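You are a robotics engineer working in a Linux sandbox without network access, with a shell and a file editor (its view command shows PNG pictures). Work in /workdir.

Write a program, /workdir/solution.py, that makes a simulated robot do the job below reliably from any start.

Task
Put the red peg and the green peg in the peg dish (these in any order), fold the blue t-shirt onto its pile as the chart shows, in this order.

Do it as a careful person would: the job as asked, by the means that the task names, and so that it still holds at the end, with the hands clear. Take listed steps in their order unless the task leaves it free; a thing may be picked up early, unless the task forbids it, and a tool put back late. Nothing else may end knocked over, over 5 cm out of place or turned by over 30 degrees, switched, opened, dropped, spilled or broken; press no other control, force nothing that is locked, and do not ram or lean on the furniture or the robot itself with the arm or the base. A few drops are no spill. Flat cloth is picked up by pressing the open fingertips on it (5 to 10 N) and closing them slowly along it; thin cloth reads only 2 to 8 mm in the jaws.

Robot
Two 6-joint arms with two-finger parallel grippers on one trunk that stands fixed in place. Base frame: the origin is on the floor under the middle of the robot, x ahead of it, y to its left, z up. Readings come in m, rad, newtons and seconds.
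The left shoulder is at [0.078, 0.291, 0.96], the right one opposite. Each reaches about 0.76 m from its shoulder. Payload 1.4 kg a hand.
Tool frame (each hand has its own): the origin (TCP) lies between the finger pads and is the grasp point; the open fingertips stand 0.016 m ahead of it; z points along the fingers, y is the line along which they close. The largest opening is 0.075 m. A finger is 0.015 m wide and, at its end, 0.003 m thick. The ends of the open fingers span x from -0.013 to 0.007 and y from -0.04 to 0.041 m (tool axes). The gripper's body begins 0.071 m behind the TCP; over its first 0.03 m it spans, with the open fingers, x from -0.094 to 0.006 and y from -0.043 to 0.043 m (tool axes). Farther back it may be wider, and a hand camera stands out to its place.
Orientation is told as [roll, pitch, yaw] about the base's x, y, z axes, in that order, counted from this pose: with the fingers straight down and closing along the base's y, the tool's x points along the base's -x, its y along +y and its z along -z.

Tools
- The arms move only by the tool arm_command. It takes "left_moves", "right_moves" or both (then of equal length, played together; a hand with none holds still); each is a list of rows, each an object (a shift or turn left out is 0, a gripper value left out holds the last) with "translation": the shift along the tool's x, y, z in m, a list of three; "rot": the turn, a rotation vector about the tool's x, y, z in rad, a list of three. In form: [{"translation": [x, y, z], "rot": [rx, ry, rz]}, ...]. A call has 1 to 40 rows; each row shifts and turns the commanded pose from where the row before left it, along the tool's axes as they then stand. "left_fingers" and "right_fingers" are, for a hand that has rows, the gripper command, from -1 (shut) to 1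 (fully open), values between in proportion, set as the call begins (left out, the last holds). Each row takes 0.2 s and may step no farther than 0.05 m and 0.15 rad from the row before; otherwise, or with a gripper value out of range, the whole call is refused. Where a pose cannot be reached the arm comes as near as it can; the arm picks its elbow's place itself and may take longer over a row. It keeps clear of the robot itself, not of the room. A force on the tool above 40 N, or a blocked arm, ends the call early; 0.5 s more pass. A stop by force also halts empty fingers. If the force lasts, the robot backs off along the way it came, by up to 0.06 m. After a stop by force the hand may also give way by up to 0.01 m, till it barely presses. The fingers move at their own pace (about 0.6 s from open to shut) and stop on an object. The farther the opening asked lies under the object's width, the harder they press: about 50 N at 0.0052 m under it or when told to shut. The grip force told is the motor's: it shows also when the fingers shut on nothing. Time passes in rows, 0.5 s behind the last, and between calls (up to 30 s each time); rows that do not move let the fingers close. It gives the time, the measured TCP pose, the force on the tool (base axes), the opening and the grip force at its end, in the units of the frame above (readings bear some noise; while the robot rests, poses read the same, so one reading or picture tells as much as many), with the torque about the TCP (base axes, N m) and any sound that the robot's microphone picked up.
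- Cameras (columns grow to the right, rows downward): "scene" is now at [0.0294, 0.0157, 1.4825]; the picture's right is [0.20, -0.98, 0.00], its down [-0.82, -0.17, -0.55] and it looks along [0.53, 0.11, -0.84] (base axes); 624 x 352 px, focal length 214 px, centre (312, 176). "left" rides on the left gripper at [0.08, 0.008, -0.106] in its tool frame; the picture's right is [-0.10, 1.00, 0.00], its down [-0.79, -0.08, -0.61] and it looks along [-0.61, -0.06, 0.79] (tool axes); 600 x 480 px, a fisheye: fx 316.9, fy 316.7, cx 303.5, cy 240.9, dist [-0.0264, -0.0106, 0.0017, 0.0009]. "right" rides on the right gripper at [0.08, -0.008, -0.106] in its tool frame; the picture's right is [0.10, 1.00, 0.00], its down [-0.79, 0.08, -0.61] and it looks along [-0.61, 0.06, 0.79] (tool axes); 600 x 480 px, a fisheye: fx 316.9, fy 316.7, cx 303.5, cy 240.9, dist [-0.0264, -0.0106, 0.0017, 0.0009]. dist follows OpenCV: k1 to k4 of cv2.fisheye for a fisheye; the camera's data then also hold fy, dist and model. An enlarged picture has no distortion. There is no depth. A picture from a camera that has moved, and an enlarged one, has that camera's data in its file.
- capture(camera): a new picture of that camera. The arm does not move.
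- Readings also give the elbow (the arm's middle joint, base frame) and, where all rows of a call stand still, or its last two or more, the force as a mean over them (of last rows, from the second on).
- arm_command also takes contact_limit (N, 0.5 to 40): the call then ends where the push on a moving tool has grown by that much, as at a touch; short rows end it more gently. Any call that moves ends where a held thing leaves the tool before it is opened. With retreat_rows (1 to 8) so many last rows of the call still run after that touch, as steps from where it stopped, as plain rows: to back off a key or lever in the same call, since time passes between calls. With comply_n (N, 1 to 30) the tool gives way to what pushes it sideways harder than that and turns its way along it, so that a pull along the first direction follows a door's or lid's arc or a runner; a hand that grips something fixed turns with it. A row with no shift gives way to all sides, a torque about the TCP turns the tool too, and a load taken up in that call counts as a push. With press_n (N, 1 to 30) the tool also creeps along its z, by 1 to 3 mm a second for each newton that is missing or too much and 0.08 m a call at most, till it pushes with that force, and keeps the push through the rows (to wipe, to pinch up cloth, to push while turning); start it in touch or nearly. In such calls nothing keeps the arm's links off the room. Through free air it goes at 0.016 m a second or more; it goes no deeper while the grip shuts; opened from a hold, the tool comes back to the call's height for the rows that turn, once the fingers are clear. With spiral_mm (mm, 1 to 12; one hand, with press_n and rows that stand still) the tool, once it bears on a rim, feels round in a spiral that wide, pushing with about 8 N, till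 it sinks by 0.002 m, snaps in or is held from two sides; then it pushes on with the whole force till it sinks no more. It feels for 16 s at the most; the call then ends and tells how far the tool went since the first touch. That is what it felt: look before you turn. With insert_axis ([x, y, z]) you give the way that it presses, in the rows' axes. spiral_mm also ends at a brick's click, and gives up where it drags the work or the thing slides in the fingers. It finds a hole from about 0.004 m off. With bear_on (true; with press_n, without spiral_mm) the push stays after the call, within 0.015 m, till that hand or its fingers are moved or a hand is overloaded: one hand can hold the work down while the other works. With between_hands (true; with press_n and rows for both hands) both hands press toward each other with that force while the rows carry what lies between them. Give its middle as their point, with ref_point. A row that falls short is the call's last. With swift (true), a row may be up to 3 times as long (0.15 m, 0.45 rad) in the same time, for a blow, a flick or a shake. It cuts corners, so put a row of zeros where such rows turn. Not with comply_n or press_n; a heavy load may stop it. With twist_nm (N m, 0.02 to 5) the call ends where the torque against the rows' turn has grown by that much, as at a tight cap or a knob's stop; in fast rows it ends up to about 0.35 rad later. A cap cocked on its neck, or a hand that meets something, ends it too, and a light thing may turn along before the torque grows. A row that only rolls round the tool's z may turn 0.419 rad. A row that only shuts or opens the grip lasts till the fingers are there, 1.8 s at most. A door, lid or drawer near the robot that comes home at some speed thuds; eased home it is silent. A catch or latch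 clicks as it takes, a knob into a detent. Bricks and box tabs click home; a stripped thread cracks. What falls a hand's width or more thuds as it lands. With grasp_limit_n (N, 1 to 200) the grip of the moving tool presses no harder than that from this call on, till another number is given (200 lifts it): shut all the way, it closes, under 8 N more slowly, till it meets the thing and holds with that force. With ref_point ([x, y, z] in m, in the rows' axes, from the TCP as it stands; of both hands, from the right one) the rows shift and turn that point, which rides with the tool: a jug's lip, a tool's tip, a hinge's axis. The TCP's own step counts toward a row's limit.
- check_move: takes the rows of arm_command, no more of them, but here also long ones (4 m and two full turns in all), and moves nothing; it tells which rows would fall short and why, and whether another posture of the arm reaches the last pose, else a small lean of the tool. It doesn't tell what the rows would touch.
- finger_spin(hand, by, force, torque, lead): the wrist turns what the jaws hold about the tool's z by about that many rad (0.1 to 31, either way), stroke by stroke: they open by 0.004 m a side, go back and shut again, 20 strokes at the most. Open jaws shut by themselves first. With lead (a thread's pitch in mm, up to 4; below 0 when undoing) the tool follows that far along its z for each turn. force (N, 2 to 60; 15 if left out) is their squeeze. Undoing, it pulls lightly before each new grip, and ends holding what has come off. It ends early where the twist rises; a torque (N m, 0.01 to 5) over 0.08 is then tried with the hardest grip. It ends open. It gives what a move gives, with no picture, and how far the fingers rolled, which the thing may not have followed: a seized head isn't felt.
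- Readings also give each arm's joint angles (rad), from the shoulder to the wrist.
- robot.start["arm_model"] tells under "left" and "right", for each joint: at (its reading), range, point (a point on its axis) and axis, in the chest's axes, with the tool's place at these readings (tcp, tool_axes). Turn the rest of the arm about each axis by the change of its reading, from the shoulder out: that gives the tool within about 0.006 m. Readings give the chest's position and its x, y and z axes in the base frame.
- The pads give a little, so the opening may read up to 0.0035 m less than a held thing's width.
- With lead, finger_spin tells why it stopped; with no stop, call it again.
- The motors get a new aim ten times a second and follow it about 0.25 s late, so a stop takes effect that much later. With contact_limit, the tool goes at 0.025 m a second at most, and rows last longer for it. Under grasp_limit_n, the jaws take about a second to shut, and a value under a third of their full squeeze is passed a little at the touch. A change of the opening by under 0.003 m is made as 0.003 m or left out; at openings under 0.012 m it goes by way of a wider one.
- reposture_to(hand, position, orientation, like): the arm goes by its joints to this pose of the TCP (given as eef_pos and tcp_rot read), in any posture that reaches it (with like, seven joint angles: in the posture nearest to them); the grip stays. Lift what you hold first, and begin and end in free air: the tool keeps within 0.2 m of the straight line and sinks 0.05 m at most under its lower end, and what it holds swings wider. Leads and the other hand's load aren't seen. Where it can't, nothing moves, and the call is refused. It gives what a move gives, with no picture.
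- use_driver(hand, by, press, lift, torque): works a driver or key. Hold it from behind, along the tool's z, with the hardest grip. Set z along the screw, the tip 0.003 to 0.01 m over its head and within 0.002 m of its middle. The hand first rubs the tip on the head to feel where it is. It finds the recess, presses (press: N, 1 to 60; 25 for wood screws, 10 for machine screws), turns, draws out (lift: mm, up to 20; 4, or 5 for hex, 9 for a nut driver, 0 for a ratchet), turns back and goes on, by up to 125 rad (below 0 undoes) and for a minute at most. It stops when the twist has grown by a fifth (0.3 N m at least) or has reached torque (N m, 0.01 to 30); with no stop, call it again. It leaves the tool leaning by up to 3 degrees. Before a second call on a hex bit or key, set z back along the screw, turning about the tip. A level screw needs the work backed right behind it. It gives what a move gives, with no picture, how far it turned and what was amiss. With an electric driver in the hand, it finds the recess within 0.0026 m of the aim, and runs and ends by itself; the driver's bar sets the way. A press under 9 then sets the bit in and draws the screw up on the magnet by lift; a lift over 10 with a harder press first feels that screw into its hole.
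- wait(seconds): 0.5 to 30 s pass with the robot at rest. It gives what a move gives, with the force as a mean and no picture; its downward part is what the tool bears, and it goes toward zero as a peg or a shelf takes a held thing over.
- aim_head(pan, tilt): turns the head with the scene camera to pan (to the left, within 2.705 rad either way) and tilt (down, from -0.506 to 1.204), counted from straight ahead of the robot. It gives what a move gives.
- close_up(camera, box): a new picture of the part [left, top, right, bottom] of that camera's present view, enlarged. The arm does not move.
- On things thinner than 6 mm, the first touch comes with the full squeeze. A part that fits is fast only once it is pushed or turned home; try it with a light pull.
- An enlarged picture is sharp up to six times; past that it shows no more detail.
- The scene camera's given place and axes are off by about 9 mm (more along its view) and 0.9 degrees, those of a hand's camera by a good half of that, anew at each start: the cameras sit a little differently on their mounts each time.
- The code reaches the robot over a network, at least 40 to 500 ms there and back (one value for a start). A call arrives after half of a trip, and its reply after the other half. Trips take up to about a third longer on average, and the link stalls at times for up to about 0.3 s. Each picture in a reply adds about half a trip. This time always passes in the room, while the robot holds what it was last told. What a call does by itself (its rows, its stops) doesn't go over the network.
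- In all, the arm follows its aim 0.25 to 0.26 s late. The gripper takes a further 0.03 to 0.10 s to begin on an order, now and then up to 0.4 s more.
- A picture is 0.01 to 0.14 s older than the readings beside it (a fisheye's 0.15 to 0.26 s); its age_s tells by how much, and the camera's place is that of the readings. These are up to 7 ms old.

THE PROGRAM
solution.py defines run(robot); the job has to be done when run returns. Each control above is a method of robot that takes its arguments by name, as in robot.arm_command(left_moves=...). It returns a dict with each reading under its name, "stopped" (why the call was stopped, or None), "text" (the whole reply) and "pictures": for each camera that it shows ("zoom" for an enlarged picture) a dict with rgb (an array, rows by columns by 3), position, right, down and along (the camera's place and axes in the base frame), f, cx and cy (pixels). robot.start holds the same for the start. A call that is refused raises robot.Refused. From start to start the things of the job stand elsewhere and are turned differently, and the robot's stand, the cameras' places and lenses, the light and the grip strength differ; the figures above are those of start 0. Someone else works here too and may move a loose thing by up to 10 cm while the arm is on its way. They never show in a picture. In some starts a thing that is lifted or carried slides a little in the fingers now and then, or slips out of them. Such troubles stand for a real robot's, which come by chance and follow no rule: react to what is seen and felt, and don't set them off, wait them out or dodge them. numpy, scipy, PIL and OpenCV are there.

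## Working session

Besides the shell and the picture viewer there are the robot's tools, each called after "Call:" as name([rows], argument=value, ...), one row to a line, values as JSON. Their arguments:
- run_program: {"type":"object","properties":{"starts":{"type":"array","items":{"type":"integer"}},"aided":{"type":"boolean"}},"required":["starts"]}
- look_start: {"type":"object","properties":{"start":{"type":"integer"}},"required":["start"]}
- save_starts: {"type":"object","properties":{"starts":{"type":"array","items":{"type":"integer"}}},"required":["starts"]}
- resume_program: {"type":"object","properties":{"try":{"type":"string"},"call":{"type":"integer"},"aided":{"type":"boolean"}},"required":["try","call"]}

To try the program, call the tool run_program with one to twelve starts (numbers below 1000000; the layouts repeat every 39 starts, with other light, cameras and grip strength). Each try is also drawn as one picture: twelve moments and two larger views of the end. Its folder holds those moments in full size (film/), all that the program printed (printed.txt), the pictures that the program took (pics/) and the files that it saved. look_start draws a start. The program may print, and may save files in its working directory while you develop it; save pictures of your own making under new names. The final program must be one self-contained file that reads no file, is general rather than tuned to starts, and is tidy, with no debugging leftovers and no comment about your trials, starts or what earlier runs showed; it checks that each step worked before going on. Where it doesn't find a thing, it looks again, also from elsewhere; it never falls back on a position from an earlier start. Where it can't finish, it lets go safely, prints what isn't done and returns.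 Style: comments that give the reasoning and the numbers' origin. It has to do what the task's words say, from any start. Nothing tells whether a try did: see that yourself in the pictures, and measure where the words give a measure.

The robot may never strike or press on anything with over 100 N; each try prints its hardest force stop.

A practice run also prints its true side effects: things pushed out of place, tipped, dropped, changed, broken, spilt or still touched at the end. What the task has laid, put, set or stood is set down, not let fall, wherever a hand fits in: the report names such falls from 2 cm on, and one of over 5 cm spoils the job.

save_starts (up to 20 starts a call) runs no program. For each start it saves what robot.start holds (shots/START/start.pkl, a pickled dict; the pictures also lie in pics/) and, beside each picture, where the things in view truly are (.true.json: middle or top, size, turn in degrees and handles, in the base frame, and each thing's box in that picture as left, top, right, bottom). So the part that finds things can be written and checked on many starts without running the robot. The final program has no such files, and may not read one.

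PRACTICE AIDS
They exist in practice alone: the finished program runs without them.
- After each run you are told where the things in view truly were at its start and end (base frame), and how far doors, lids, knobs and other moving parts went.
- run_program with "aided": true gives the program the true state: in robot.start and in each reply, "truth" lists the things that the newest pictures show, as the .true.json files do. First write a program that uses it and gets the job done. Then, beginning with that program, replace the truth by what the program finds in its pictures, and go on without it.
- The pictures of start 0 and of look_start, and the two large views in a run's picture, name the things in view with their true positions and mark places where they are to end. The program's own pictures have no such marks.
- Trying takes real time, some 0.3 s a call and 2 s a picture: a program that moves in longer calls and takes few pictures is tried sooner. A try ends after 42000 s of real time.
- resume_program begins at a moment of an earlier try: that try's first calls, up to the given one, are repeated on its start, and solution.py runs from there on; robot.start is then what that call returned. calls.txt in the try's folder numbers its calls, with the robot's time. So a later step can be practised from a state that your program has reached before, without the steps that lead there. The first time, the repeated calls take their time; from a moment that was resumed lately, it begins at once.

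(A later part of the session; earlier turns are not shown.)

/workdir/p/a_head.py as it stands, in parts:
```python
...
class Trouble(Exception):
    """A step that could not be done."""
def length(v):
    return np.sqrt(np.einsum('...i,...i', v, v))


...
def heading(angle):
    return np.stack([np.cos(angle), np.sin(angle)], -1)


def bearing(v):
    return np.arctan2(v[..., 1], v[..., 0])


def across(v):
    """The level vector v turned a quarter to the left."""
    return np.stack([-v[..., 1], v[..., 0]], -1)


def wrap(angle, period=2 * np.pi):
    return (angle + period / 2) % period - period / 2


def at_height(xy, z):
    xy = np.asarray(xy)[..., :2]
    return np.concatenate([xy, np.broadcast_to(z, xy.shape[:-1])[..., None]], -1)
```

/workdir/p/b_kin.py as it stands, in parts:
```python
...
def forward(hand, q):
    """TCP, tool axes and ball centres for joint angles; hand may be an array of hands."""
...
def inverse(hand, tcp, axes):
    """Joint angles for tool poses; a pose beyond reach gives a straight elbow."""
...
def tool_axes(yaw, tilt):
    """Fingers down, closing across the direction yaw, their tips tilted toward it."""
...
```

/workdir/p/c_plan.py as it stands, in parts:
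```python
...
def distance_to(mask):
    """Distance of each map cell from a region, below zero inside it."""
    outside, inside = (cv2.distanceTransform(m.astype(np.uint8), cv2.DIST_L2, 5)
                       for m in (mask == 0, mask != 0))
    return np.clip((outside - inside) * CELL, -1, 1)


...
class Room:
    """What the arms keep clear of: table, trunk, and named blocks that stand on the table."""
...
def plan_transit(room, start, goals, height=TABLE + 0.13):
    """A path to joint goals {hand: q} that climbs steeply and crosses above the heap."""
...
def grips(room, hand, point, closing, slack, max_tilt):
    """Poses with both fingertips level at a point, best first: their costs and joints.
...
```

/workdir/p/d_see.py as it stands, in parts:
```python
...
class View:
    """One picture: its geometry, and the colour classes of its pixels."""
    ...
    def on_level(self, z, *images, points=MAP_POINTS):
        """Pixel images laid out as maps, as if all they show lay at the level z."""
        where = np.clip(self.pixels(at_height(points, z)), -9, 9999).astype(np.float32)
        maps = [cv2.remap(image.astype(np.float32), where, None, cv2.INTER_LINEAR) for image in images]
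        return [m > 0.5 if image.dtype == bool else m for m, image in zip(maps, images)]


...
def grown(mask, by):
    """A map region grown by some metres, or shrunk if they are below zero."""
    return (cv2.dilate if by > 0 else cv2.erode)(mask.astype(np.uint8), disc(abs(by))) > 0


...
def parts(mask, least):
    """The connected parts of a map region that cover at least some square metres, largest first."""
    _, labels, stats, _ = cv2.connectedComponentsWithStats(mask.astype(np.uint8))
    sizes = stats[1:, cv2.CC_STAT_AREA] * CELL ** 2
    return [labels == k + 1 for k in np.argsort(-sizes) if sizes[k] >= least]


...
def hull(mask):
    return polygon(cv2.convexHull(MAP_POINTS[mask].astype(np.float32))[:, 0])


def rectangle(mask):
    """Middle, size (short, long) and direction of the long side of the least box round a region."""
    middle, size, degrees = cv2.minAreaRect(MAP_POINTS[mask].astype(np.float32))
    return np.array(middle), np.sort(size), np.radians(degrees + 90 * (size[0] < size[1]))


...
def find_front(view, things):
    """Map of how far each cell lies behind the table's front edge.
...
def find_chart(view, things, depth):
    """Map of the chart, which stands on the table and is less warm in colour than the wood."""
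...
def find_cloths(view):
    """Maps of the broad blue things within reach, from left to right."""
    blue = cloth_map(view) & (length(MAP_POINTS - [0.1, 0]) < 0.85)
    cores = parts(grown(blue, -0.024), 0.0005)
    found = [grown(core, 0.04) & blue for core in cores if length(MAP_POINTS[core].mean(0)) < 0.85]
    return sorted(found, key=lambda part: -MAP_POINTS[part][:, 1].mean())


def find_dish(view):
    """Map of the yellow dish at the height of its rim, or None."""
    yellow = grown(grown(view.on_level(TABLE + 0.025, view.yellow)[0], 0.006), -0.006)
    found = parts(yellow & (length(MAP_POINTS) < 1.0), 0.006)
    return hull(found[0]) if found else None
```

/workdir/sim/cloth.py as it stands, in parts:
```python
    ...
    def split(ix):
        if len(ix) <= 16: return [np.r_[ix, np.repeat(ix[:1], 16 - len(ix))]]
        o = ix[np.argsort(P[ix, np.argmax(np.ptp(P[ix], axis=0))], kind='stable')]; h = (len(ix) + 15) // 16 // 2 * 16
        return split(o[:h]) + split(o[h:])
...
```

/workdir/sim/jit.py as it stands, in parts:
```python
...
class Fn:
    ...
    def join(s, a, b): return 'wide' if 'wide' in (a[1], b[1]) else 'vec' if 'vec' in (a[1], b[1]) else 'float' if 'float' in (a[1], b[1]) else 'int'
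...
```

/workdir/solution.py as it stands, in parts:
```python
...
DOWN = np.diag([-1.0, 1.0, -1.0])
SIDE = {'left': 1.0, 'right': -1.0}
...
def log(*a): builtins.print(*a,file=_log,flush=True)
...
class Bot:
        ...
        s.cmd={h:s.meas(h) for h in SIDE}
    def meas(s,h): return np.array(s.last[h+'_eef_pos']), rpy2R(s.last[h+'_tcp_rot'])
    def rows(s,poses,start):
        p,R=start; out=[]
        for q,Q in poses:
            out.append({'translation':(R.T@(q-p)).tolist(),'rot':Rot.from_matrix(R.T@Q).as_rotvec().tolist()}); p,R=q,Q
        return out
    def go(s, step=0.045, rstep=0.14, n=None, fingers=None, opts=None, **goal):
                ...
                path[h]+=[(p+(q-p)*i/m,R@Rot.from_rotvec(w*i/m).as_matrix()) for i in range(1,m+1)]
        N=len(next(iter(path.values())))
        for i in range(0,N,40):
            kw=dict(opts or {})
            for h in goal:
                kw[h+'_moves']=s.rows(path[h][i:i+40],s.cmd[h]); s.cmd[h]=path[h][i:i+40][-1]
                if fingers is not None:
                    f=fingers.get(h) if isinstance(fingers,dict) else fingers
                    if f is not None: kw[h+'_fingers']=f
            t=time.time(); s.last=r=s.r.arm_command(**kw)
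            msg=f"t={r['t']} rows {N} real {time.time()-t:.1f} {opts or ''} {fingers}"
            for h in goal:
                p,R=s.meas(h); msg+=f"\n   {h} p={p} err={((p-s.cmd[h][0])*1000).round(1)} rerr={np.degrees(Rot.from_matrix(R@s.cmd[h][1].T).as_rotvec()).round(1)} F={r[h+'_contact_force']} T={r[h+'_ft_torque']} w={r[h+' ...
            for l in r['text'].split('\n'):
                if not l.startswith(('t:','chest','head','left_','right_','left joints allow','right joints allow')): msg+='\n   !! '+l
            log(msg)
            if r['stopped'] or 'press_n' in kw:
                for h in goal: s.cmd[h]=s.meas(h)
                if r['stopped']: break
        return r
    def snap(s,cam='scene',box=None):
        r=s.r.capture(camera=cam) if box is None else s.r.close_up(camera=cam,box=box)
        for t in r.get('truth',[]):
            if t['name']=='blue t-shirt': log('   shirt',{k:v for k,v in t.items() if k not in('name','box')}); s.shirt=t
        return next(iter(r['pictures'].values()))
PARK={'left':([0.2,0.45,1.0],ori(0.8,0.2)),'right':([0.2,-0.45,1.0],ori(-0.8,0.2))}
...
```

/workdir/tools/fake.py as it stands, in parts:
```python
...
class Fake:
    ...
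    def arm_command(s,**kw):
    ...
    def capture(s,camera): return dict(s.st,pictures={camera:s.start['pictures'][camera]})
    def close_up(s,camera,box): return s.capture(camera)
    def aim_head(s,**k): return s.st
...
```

View /workdir/view/b.png

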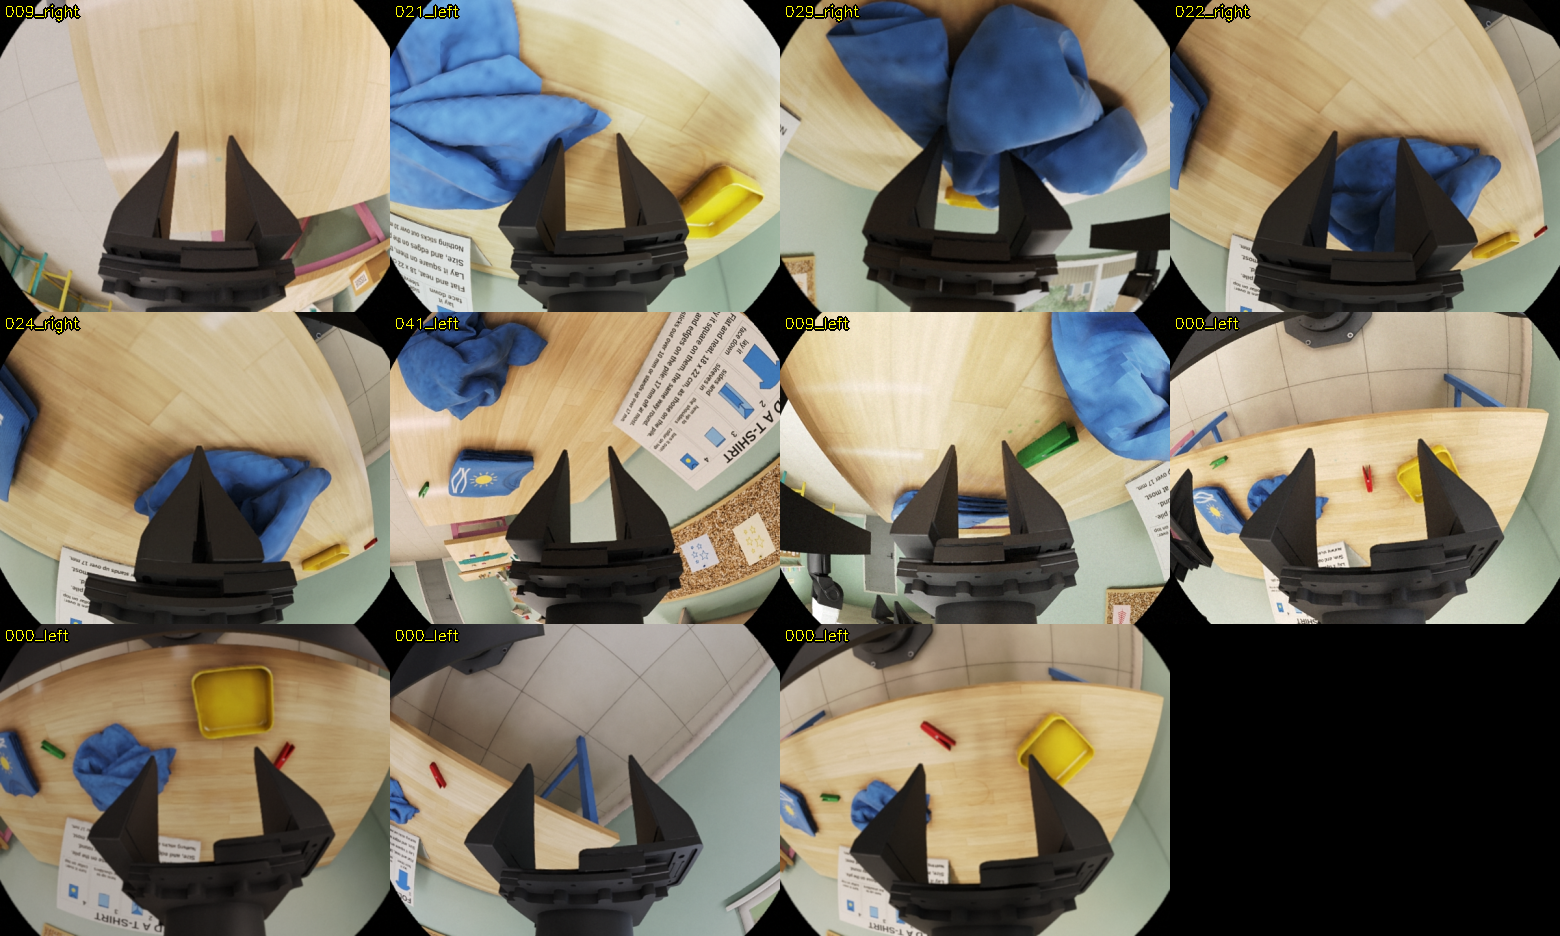

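```bash
cd /workdir && cat > p/e_arms.py <<'E'
# ---------------------------------------------------------------- the robot
# Each joint trails its command by LAG_BIAS +- LAG_FRICTION (rad), by the way it last turned.
LAG_BIAS = np.array([0.0, 0.003, -0.005, 0.004, -0.001, 0.0])
LAG_FRICTION = np.array([0.004, 0.012, 0.011, 0.008, 0.006, 0.006])
PARK = np.array([inverse(hand, np.array([0.16, 0.47 * SIDE[hand], 1.04]),
                         tool_axes(1.05 * SIDE[hand], 0.2)) for hand in BOTH])


class Body:
    """Arms and cameras: plays joint paths as rows, and takes pictures."""

    def __init__(self, robot):
        self.robot, self.reading, self.room = robot, robot.start, Room()
        self.aim = self.joints()              # what the arms were last told
        self.mounts = ([], [])                # measured errors of the hand cameras' places
        for hand in BOTH:
            self._correct_mount(hand, View(robot.start['pictures'][HANDS[hand]]))

    def pose(self, hand):
        turn = Rotation.from_euler('xyz', self.reading[HANDS[hand] + '_tcp_rot'])
        return np.array(self.reading[HANDS[hand] + '_eef_pos']), turn.as_matrix() @ DOWN

    def joints(self):
        return np.array([inverse(hand, *self.pose(hand)) for hand in BOTH])

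    def tip(self, hand):
        tcp, axes = self.pose(hand)
        return tcp + TIP * axes[:, 2]

    def opening(self, hand):
        return self.reading[HANDS[hand] + '_gripper_width']

    def force(self, hand):
        return np.array(self.reading[HANDS[hand] + '_contact_force'])

    def _send(self, path, hands, opening, **options):
        call = {}
        for hand in hands:
            tcp, axes, _ = forward(hand, np.vstack([self.aim[hand], path[:, hand]]))
            back = np.swapaxes(axes[:-1], 1, 2)
            shifts = (back @ np.diff(tcp, axis=0)[..., None])[..., 0]
            turns = Rotation.from_matrix(back @ axes[1:]).as_rotvec()
            call[HANDS[hand] + '_moves'] = [{'translation': shift, 'rot': turn} for shift, turn
                                            in zip(shifts.tolist(), turns.tolist())]
            if opening is not None:
                call[HANDS[hand] + '_fingers'] = float(2 * opening / FULL_OPENING - 1)
        self.reading = self.robot.arm_command(**call, **options)
        # After a stop the robot counts on from where the arms are.
        self.aim[hands] = (self.joints() if self.reading['stopped'] else path[-1])[hands]
        return not self.reading['stopped']

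    def play(self, path, hands, speed=0.24, opening=None, **options):
        """Follow a joint path that begins where the arms are. False if a stop ended it."""
        hands, path = list(hands), np.array(path)
        path[1:] += LAG_BIAS + LAG_FRICTION * np.tanh(np.diff(path, axis=0) / 0.008)
        path[0] = self.aim
        knots = np.arange(len(path))
        fine = np.linspace(0, knots[-1], 8 * knots[-1] + 1)

        def along(where):
            return np.apply_along_axis(lambda q: np.interp(where, knots, q), 0, path)

        tcp, axes, _ = forward(np.array(hands), along(fine)[:, hands])
        # A row lasts 0.2 s, and may shift 0.05 m and turn 0.15 rad, or three times that if swift.
        swift = speed > 0.245
        shift = length(np.diff(tcp, axis=0)) / (0.2 * speed)
        turn = length(np.diff(axes, axis=0).reshape(len(fine) - 1, -1, 9)) / np.sqrt(2)
        rows = np.r_[0, np.cumsum(np.maximum(shift, turn / (0.3 if swift else 0.14)).max(1) + 1e-6)]
        path = along(np.interp(np.linspace(0, rows[-1], int(rows[-1]) + 2)[1:], rows, fine))
        if swift:
            options['swift'] = True
        return all(self._send(path[k:k + 40], hands, opening, **options)
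                   for k in range(0, len(path), 40))

    def fingers(self, hands, opening, **options):
        self._send(self.aim[None], list(hands), opening, **options)

    def straight(self, *goals, **options):
        """Short moves through joint goals {hand: q}, one after the other."""
        path = [self.joints()]
        for goal in goals:
            path.append(np.array([goal.get(hand, path[-1][hand]) for hand in BOTH]))
        return self.play(path, goals[-1], **options)

    def transit(self, goals, speed=0.45, **options):
        """Go to joint goals {hand: q} through free air."""
        path, fault = plan_transit(self.room, self.joints(), goals)
        note('transit fault', fault)  #dev
        if fault > 2 * MARGIN:
            raise Trouble('no free way for the arms')
        return self.play(path, goals, speed, **options)

    def park(self, hands=BOTH, **options):
        """Take the hands out of the scene camera's view."""
        away = {hand: PARK[hand] for hand in hands if np.abs(self.aim[hand] - PARK[hand]).max() > 0.1}
        if away:
            self.transit(away, **options)

    def scene(self, region=None):
        """A picture from the head, enlarged to some points on the table if they are given."""
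        if region is None:
            self.reading = self.robot.capture(camera='scene')
            self.wide = View(self.reading['pictures']['scene'])
            return self.wide
        pixels, size = self.wide.pixels(at_height(region, TABLE)), self.wide.rgb.shape[1::-1]
        box = np.clip([pixels.min(0), pixels.max(0)], 0, size).astype(int)
        self.reading = self.robot.close_up(camera='scene', box=box.ravel().tolist())
        return View(self.reading['pictures']['zoom'])

    def hand_view(self, hand):
        """A picture from a hand, in which places compare well with that hand's readings."""
        self.reading = self.robot.capture(camera=HANDS[hand])
        return self._correct_mount(hand, View(self.reading['pictures'][HANDS[hand]]))

    def _correct_mount(self, hand, view):
        """Shift the camera so that it sees the two fingertips where they are."""
        tcp, axes = self.pose(hand)
        dark = (view.light < np.log(75)) & ~view.blue
        labels = cv2.connectedComponents(cv2.medianBlur(dark.astype(np.uint8), 5))[1]
        column, row = view.pixels(tcp - 0.08 * axes[:, 2]).astype(int)
        gripper = dark & (labels == np.bincount(labels[row - 30:row, column - 40:column + 40].ravel(),
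                                                dark[row - 30:row, column - 40:column + 40].ravel()).argmax())
        view.hidden = cv2.dilate((gripper | (view.light < np.log(16))).astype(np.uint8), np.ones((9, 9))) > 0
        half = self.opening(hand) / 2 + 0.0015
        tips = tcp + np.array([[0.005, -half, TIP], [0.005, half, TIP]]) @ axes.T
        expected, seen = view.pixels(tips), []
        for column, row in expected.astype(int):
            rows, columns = np.nonzero(gripper[row - 45:row + 40, column - 35:column + 35])
            if len(rows) and 0 < rows.min() and np.count_nonzero(rows < rows.min() + 8) < 90:
                seen.append([column - 35 + columns[rows < rows.min() + 3].mean(), row - 45 + rows.min()])
        if half > 0.018 and len(seen) == 2 and length(np.diff(seen - expected, axis=0)[0]) < 16:
            rays = view.rays(seen)
            off_ray = np.eye(3) - rays[:, :, None] * rays[:, None, :]
            self.mounts[hand].append(axes.T @ np.linalg.solve(
                off_ray.sum(0) + 0.02 * np.eye(3), np.einsum('kij,kj', off_ray, tips - view.position)))
            note('mount', hand, self.mounts[hand][-1] * 1000)  #dev
        if self.mounts[hand]:
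            view.position += axes @ np.median(self.mounts[hand], 0)
        return view


def shifted(hand, q, by):
    """The joints for the pose of q moved by a vector."""
    tcp, axes, _ = forward(hand, q)
    return inverse(hand, tcp + by, axes)


E
cat > p/f_pegs.py <<'E'
# ---------------------------------------------------------------- the table and the pegs
PEG_HEIGHT, DISH_FLOOR, DISH_RIM, PILE_TOP = 0.016, TABLE + 0.004, TABLE + 0.03, TABLE + 0.042


class Table:
    """Where things are, as the head camera last saw them with the arms parked."""

    def __init__(self, body):
        self.body = body
        body.park()
        body.robot.aim_head(pan=0.0, tilt=1.0)
        self.depth = self.chart = self.pile = None
        self.survey()

    def survey(self):
        self.body.park()
        view = self.view = self.body.scene()
        cloths, self.dish = find_cloths(view), find_dish(view)
        if not cloths or self.dish is None:
            raise Trouble('the shirt or the dish is not in sight')
        room, things = self.body.room, np.any(cloths + [self.dish], 0)
        if self.depth is None:
            self.depth = find_front(view, things)
            self.chart = find_chart(view, things, self.depth)
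            room.put('chart', self.chart, TABLE + 0.27)
        self.shirt = cloths[0]
        self.pile = hull(cloths[-1]) if len(cloths) > 1 else np.zeros(MAP_SHAPE, bool)
        room.put('pile', self.pile, PILE_TOP)
        room.put('dish', self.dish & ~grown(self.dish, -0.006), DISH_RIM)

    def free_ground(self):
        """Map of the distance to the nearest thing or edge."""
        return np.minimum(distance_to(self.shirt | self.pile | self.dish | self.chart), self.depth)


def find_peg(view, colour, allowed):
    """Middle and direction of the peg of that colour within a map region, or None."""
    mask = view.on_level(TABLE + PEG_HEIGHT / 2, getattr(view, colour))[0] & allowed
    for part in parts(grown(grown(mask, 0.006), -0.006), 0.0003):
        middle, size, _ = rectangle(part)
        if size[0] < 0.045 and size[1] < 0.11:
            return middle, bearing(np.linalg.eigh(np.cov(MAP_POINTS[part].T))[1][:, 1])
    return None


def peg_route(room, peg, goals):
    """The best hand, and its grips on a peg and at one of some goals (point, direction, slack).

    Both grips have nearly the same tilt, so that the peg comes down level.
    """
    best = (np.inf, None)
    for hand in BOTH:
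        cost, q = grips(room, hand, at_height(peg[0], TABLE + 0.003), peg[1] + np.pi / 2, 0.2, 0.75)
        for k, (point, direction, slack) in enumerate(goals if len(q) else []):
            cost_to, q_to = grips(room, hand, point, direction + np.pi / 2, slack, 0.75)
            tilt, tilt_to = (forward(hand, a)[1][:, 2, 0] for a in (q, q_to))
            total = cost[:, None] + cost_to + np.where(np.abs(tilt[:, None] - tilt_to) < 0.14, 0, np.inf)
            if total.size and total.min() < best[0]:
                i, j = np.unravel_index(np.argmin(total), total.shape)
                best = (total.min(), (hand, q[i], q_to[j], k))
    return best[1]


def carry_peg(body, table, colour, peg):
    """One try to bring a peg into the dish, or else to a spot where the other hand reaches it."""
    middle, _, turn = rectangle(table.dish)
    other = find_peg(table.view, 'green' if colour == 'red' else 'red', table.dish)
    # The pegs lie side by side, 0.022 m to either side of the dish's middle.
    if other is None:
        ways = turn + np.pi / 2 * np.arange(4)
    else:
        ways = other[1] + np.pi * np.arange(2)
        ways = [min(ways, key=lambda way: across(heading(way)) @ (other[0] - middle))]
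    goals = [(at_height(middle + 0.022 * across(heading(way)), DISH_FLOOR + 0.004), way, 0.5) for way in ways]
    route = peg_route(body.room, peg, goals)
    into_dish = route is not None
    if not into_dish:
        wanted = 0.7 * middle + [0.09, -0.06]
        free = MAP_POINTS[(table.free_ground() > 0.06) & (MAP_POINTS[..., 0] > 0.24)][::41]
        spots = free[np.argsort(length(free - wanted * [1, 0.3]))[:40:4]]
        route = peg_route(body.room, peg, [(at_height(s, TABLE + 0.004), 0.0, np.pi / 2) for s in spots])
    if route is None:
        raise Trouble(f'the {colour} peg is out of reach')
    hand, grip, goal, _ = route
    note('peg', colour, peg, 'hand', hand, 'dish', into_dish)  #dev

    # Look from close by, since the peg may have been moved and the head camera is 0.02 m off.
    body.transit({hand: shifted(hand, grip, 0.06 * UP)}, opening=FULL_OPENING)
    seen = find_peg(body.hand_view(hand), colour, length(MAP_POINTS - peg[0]) < 0.1)
    note('seen', seen)  #dev
    if seen is None or length(seen[0] - peg[0]) > 0.04:
        return
    tcp, axes, _ = forward(hand, grip)
    turn = wrap(seen[1] + np.pi / 2 - bearing(axes[:, 1]), np.pi)
    if abs(turn) > 0.5:
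        return
    turned = Rotation.from_rotvec((turn - np.clip(turn, -0.15, 0.15)) * UP).as_matrix() @ axes
    grip = np.clip(inverse(hand, tcp + at_height(seen[0] - peg[0], 0.0), turned), JOINT_MIN, JOINT_MAX)
    body.straight({hand: shifted(hand, grip, 0.035 * UP)}, {hand: grip}, speed=0.12, opening=0.042)
    body.fingers([hand], 0.0, grasp_limit_n=25)
    held, height = 0.008 < body.opening(hand) < 0.024, body.pose(hand)[0][2] - tcp[2]
    if not body.straight({hand: shifted(hand, grip, 0.05 * UP)}, opening=None if held else 0.042) or not held:
        return

    if not body.transit({hand: shifted(hand, goal, 0.06 * UP)}, speed=0.24):
        return
    if into_dish:
        dish = find_dish(body.hand_view(hand))
        note('dish', middle, dish is not None and rectangle(dish))  #dev
        if dish is not None and rectangle(dish)[1][0] > 0.1:
            goal = shifted(hand, goal, at_height(rectangle(dish)[0] - middle, 0.0))
    body.straight({hand: shifted(hand, goal, 0.045 * UP)}, {hand: shifted(hand, goal, height * UP)}, speed=0.1)
    body.fingers([hand], 0.032, grasp_limit_n=200)
    body.straight({hand: shifted(hand, goal, 0.06 * UP)})


def put_pegs(body, table):
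    for _ in range(10):
        reach = (table.depth > 0) & (length(MAP_POINTS) < 0.85) & ~table.chart & ~table.pile
        inside = grown(table.dish, 0.006)
        loose = [colour for colour in ('red', 'green') if find_peg(table.view, colour, inside) is None]
        if not loose:
            return
        found = [(colour, peg) for colour in loose if (peg := find_peg(table.view, colour, reach))]
        if not found:
            raise Trouble(f'the {loose[0]} peg is not in sight')
        carry_peg(body, table, *found[0])
        table.survey()
    raise Trouble('the pegs are not in the dish')


E
cat > tools/dev.py <<'E'
# ---- development only
import time as _time, builtins as _b, pickle as _pk, traceback as _tb
np.set_printoptions(precision=3, suppress=True, linewidth=220)
_log = open('log.txt', 'w')
def note(*a): _b.print('   #', *[round(float(x), 4) if isinstance(x, (float, np.floating)) else x for x in a], file=_log, flush=True)
def dump(name, img): cv2.imwrite(name + '.png', img)
class Spy:
    def __init__(s, r): s.r = r; s.start = r.start; s.Refused = r.Refused; s.n = 0; s.body = None; s.truth = r.start.get('truth'); s.cpu = _time.process_time()
    def __getattr__(s, name):
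        def call(**kw):
            t = _time.time(); cpu = _time.process_time() - s.cpu; r = getattr(s.r, name)(**kw); s.n += 1; s.truth = r.get('truth', s.truth)
            hs = [h for h in HANDS if h + '_moves' in kw]
            msg = f"{s.n:3d} t={r.get('t')} cpu {cpu:.1f} real {_time.time() - t:.0f} {name} " + ' '.join(f'{k}={len(v) if "moves" in k else round(v, 2) if isinstance(v, float) else v}' for k, v in kw.items())
            for h in hs: msg += f"\n      {h[0]} p={np.array(r[h + '_eef_pos'])} F={r[h + '_contact_force']} w={r[h + '_gripper_width']}"
            for l in r['text'].split('\n'):
                if l and not l.startswith(('t:', 'chest', 'head', 'left_', 'right_', 'left joints allow', 'right joints allow')) and name not in ('capture', 'close_up'): msg += '\n      !! ' + l[:300]
            _b.print(msg, file=_log, flush=True); s.cpu = _time.process_time(); return r
        return call
def true(body, name='blue t-shirt'):
    return next((t for t in body.robot.truth or [] if t['name'] == name and 'centre' in t), None)
_send0 = Body._send
def _send1(s, path, hands, opening, **o):
    ok = _send0(s, path, hands, opening, **o)
    note('lag mm', *[((s.pose(h)[0] - forward(h, s.aim[h])[0]) * 1000).round(0) for h in hands], 'mrad', *[((s.aim[h] - s.joints()[h]) * 1000).round(0) for h in hands]); return ok
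Body._send = _send1
def run(robot):
    try: main(Spy(robot))
    except Exception: note(_tb.format_exc())
E
cat > e.py <<'E'
def main(robot):
    body = Body(robot); table = Table(body)
    _pk.dump(robot.truth, open('truth.pkl', 'wb'))
    put_pegs(body, table); note('PEGS DONE')
    p, R, _ = forward(RIGHT, PARK[RIGHT]); p = p + [0.1, 0.05, 0]
    r = robot.reposture_to(hand='right', position=p.tolist(), orientation=Rotation.from_matrix(R @ DOWN.T).as_euler('xyz').tolist())
    body.reading = r; body.aim[RIGHT] = inverse(RIGHT, p, R); note(p, body.pose(RIGHT)[0]); body.park()
E
cat > build.sh <<'E'
#!/bin/bash
# development build: parts + dev aids + experiment
cd /workdir; cat p/[a-y]_*.py tools/dev.py ${1:-e.py} > solution.py
E
chmod +x build.sh; ./build.sh
```

```text
(no output)
```

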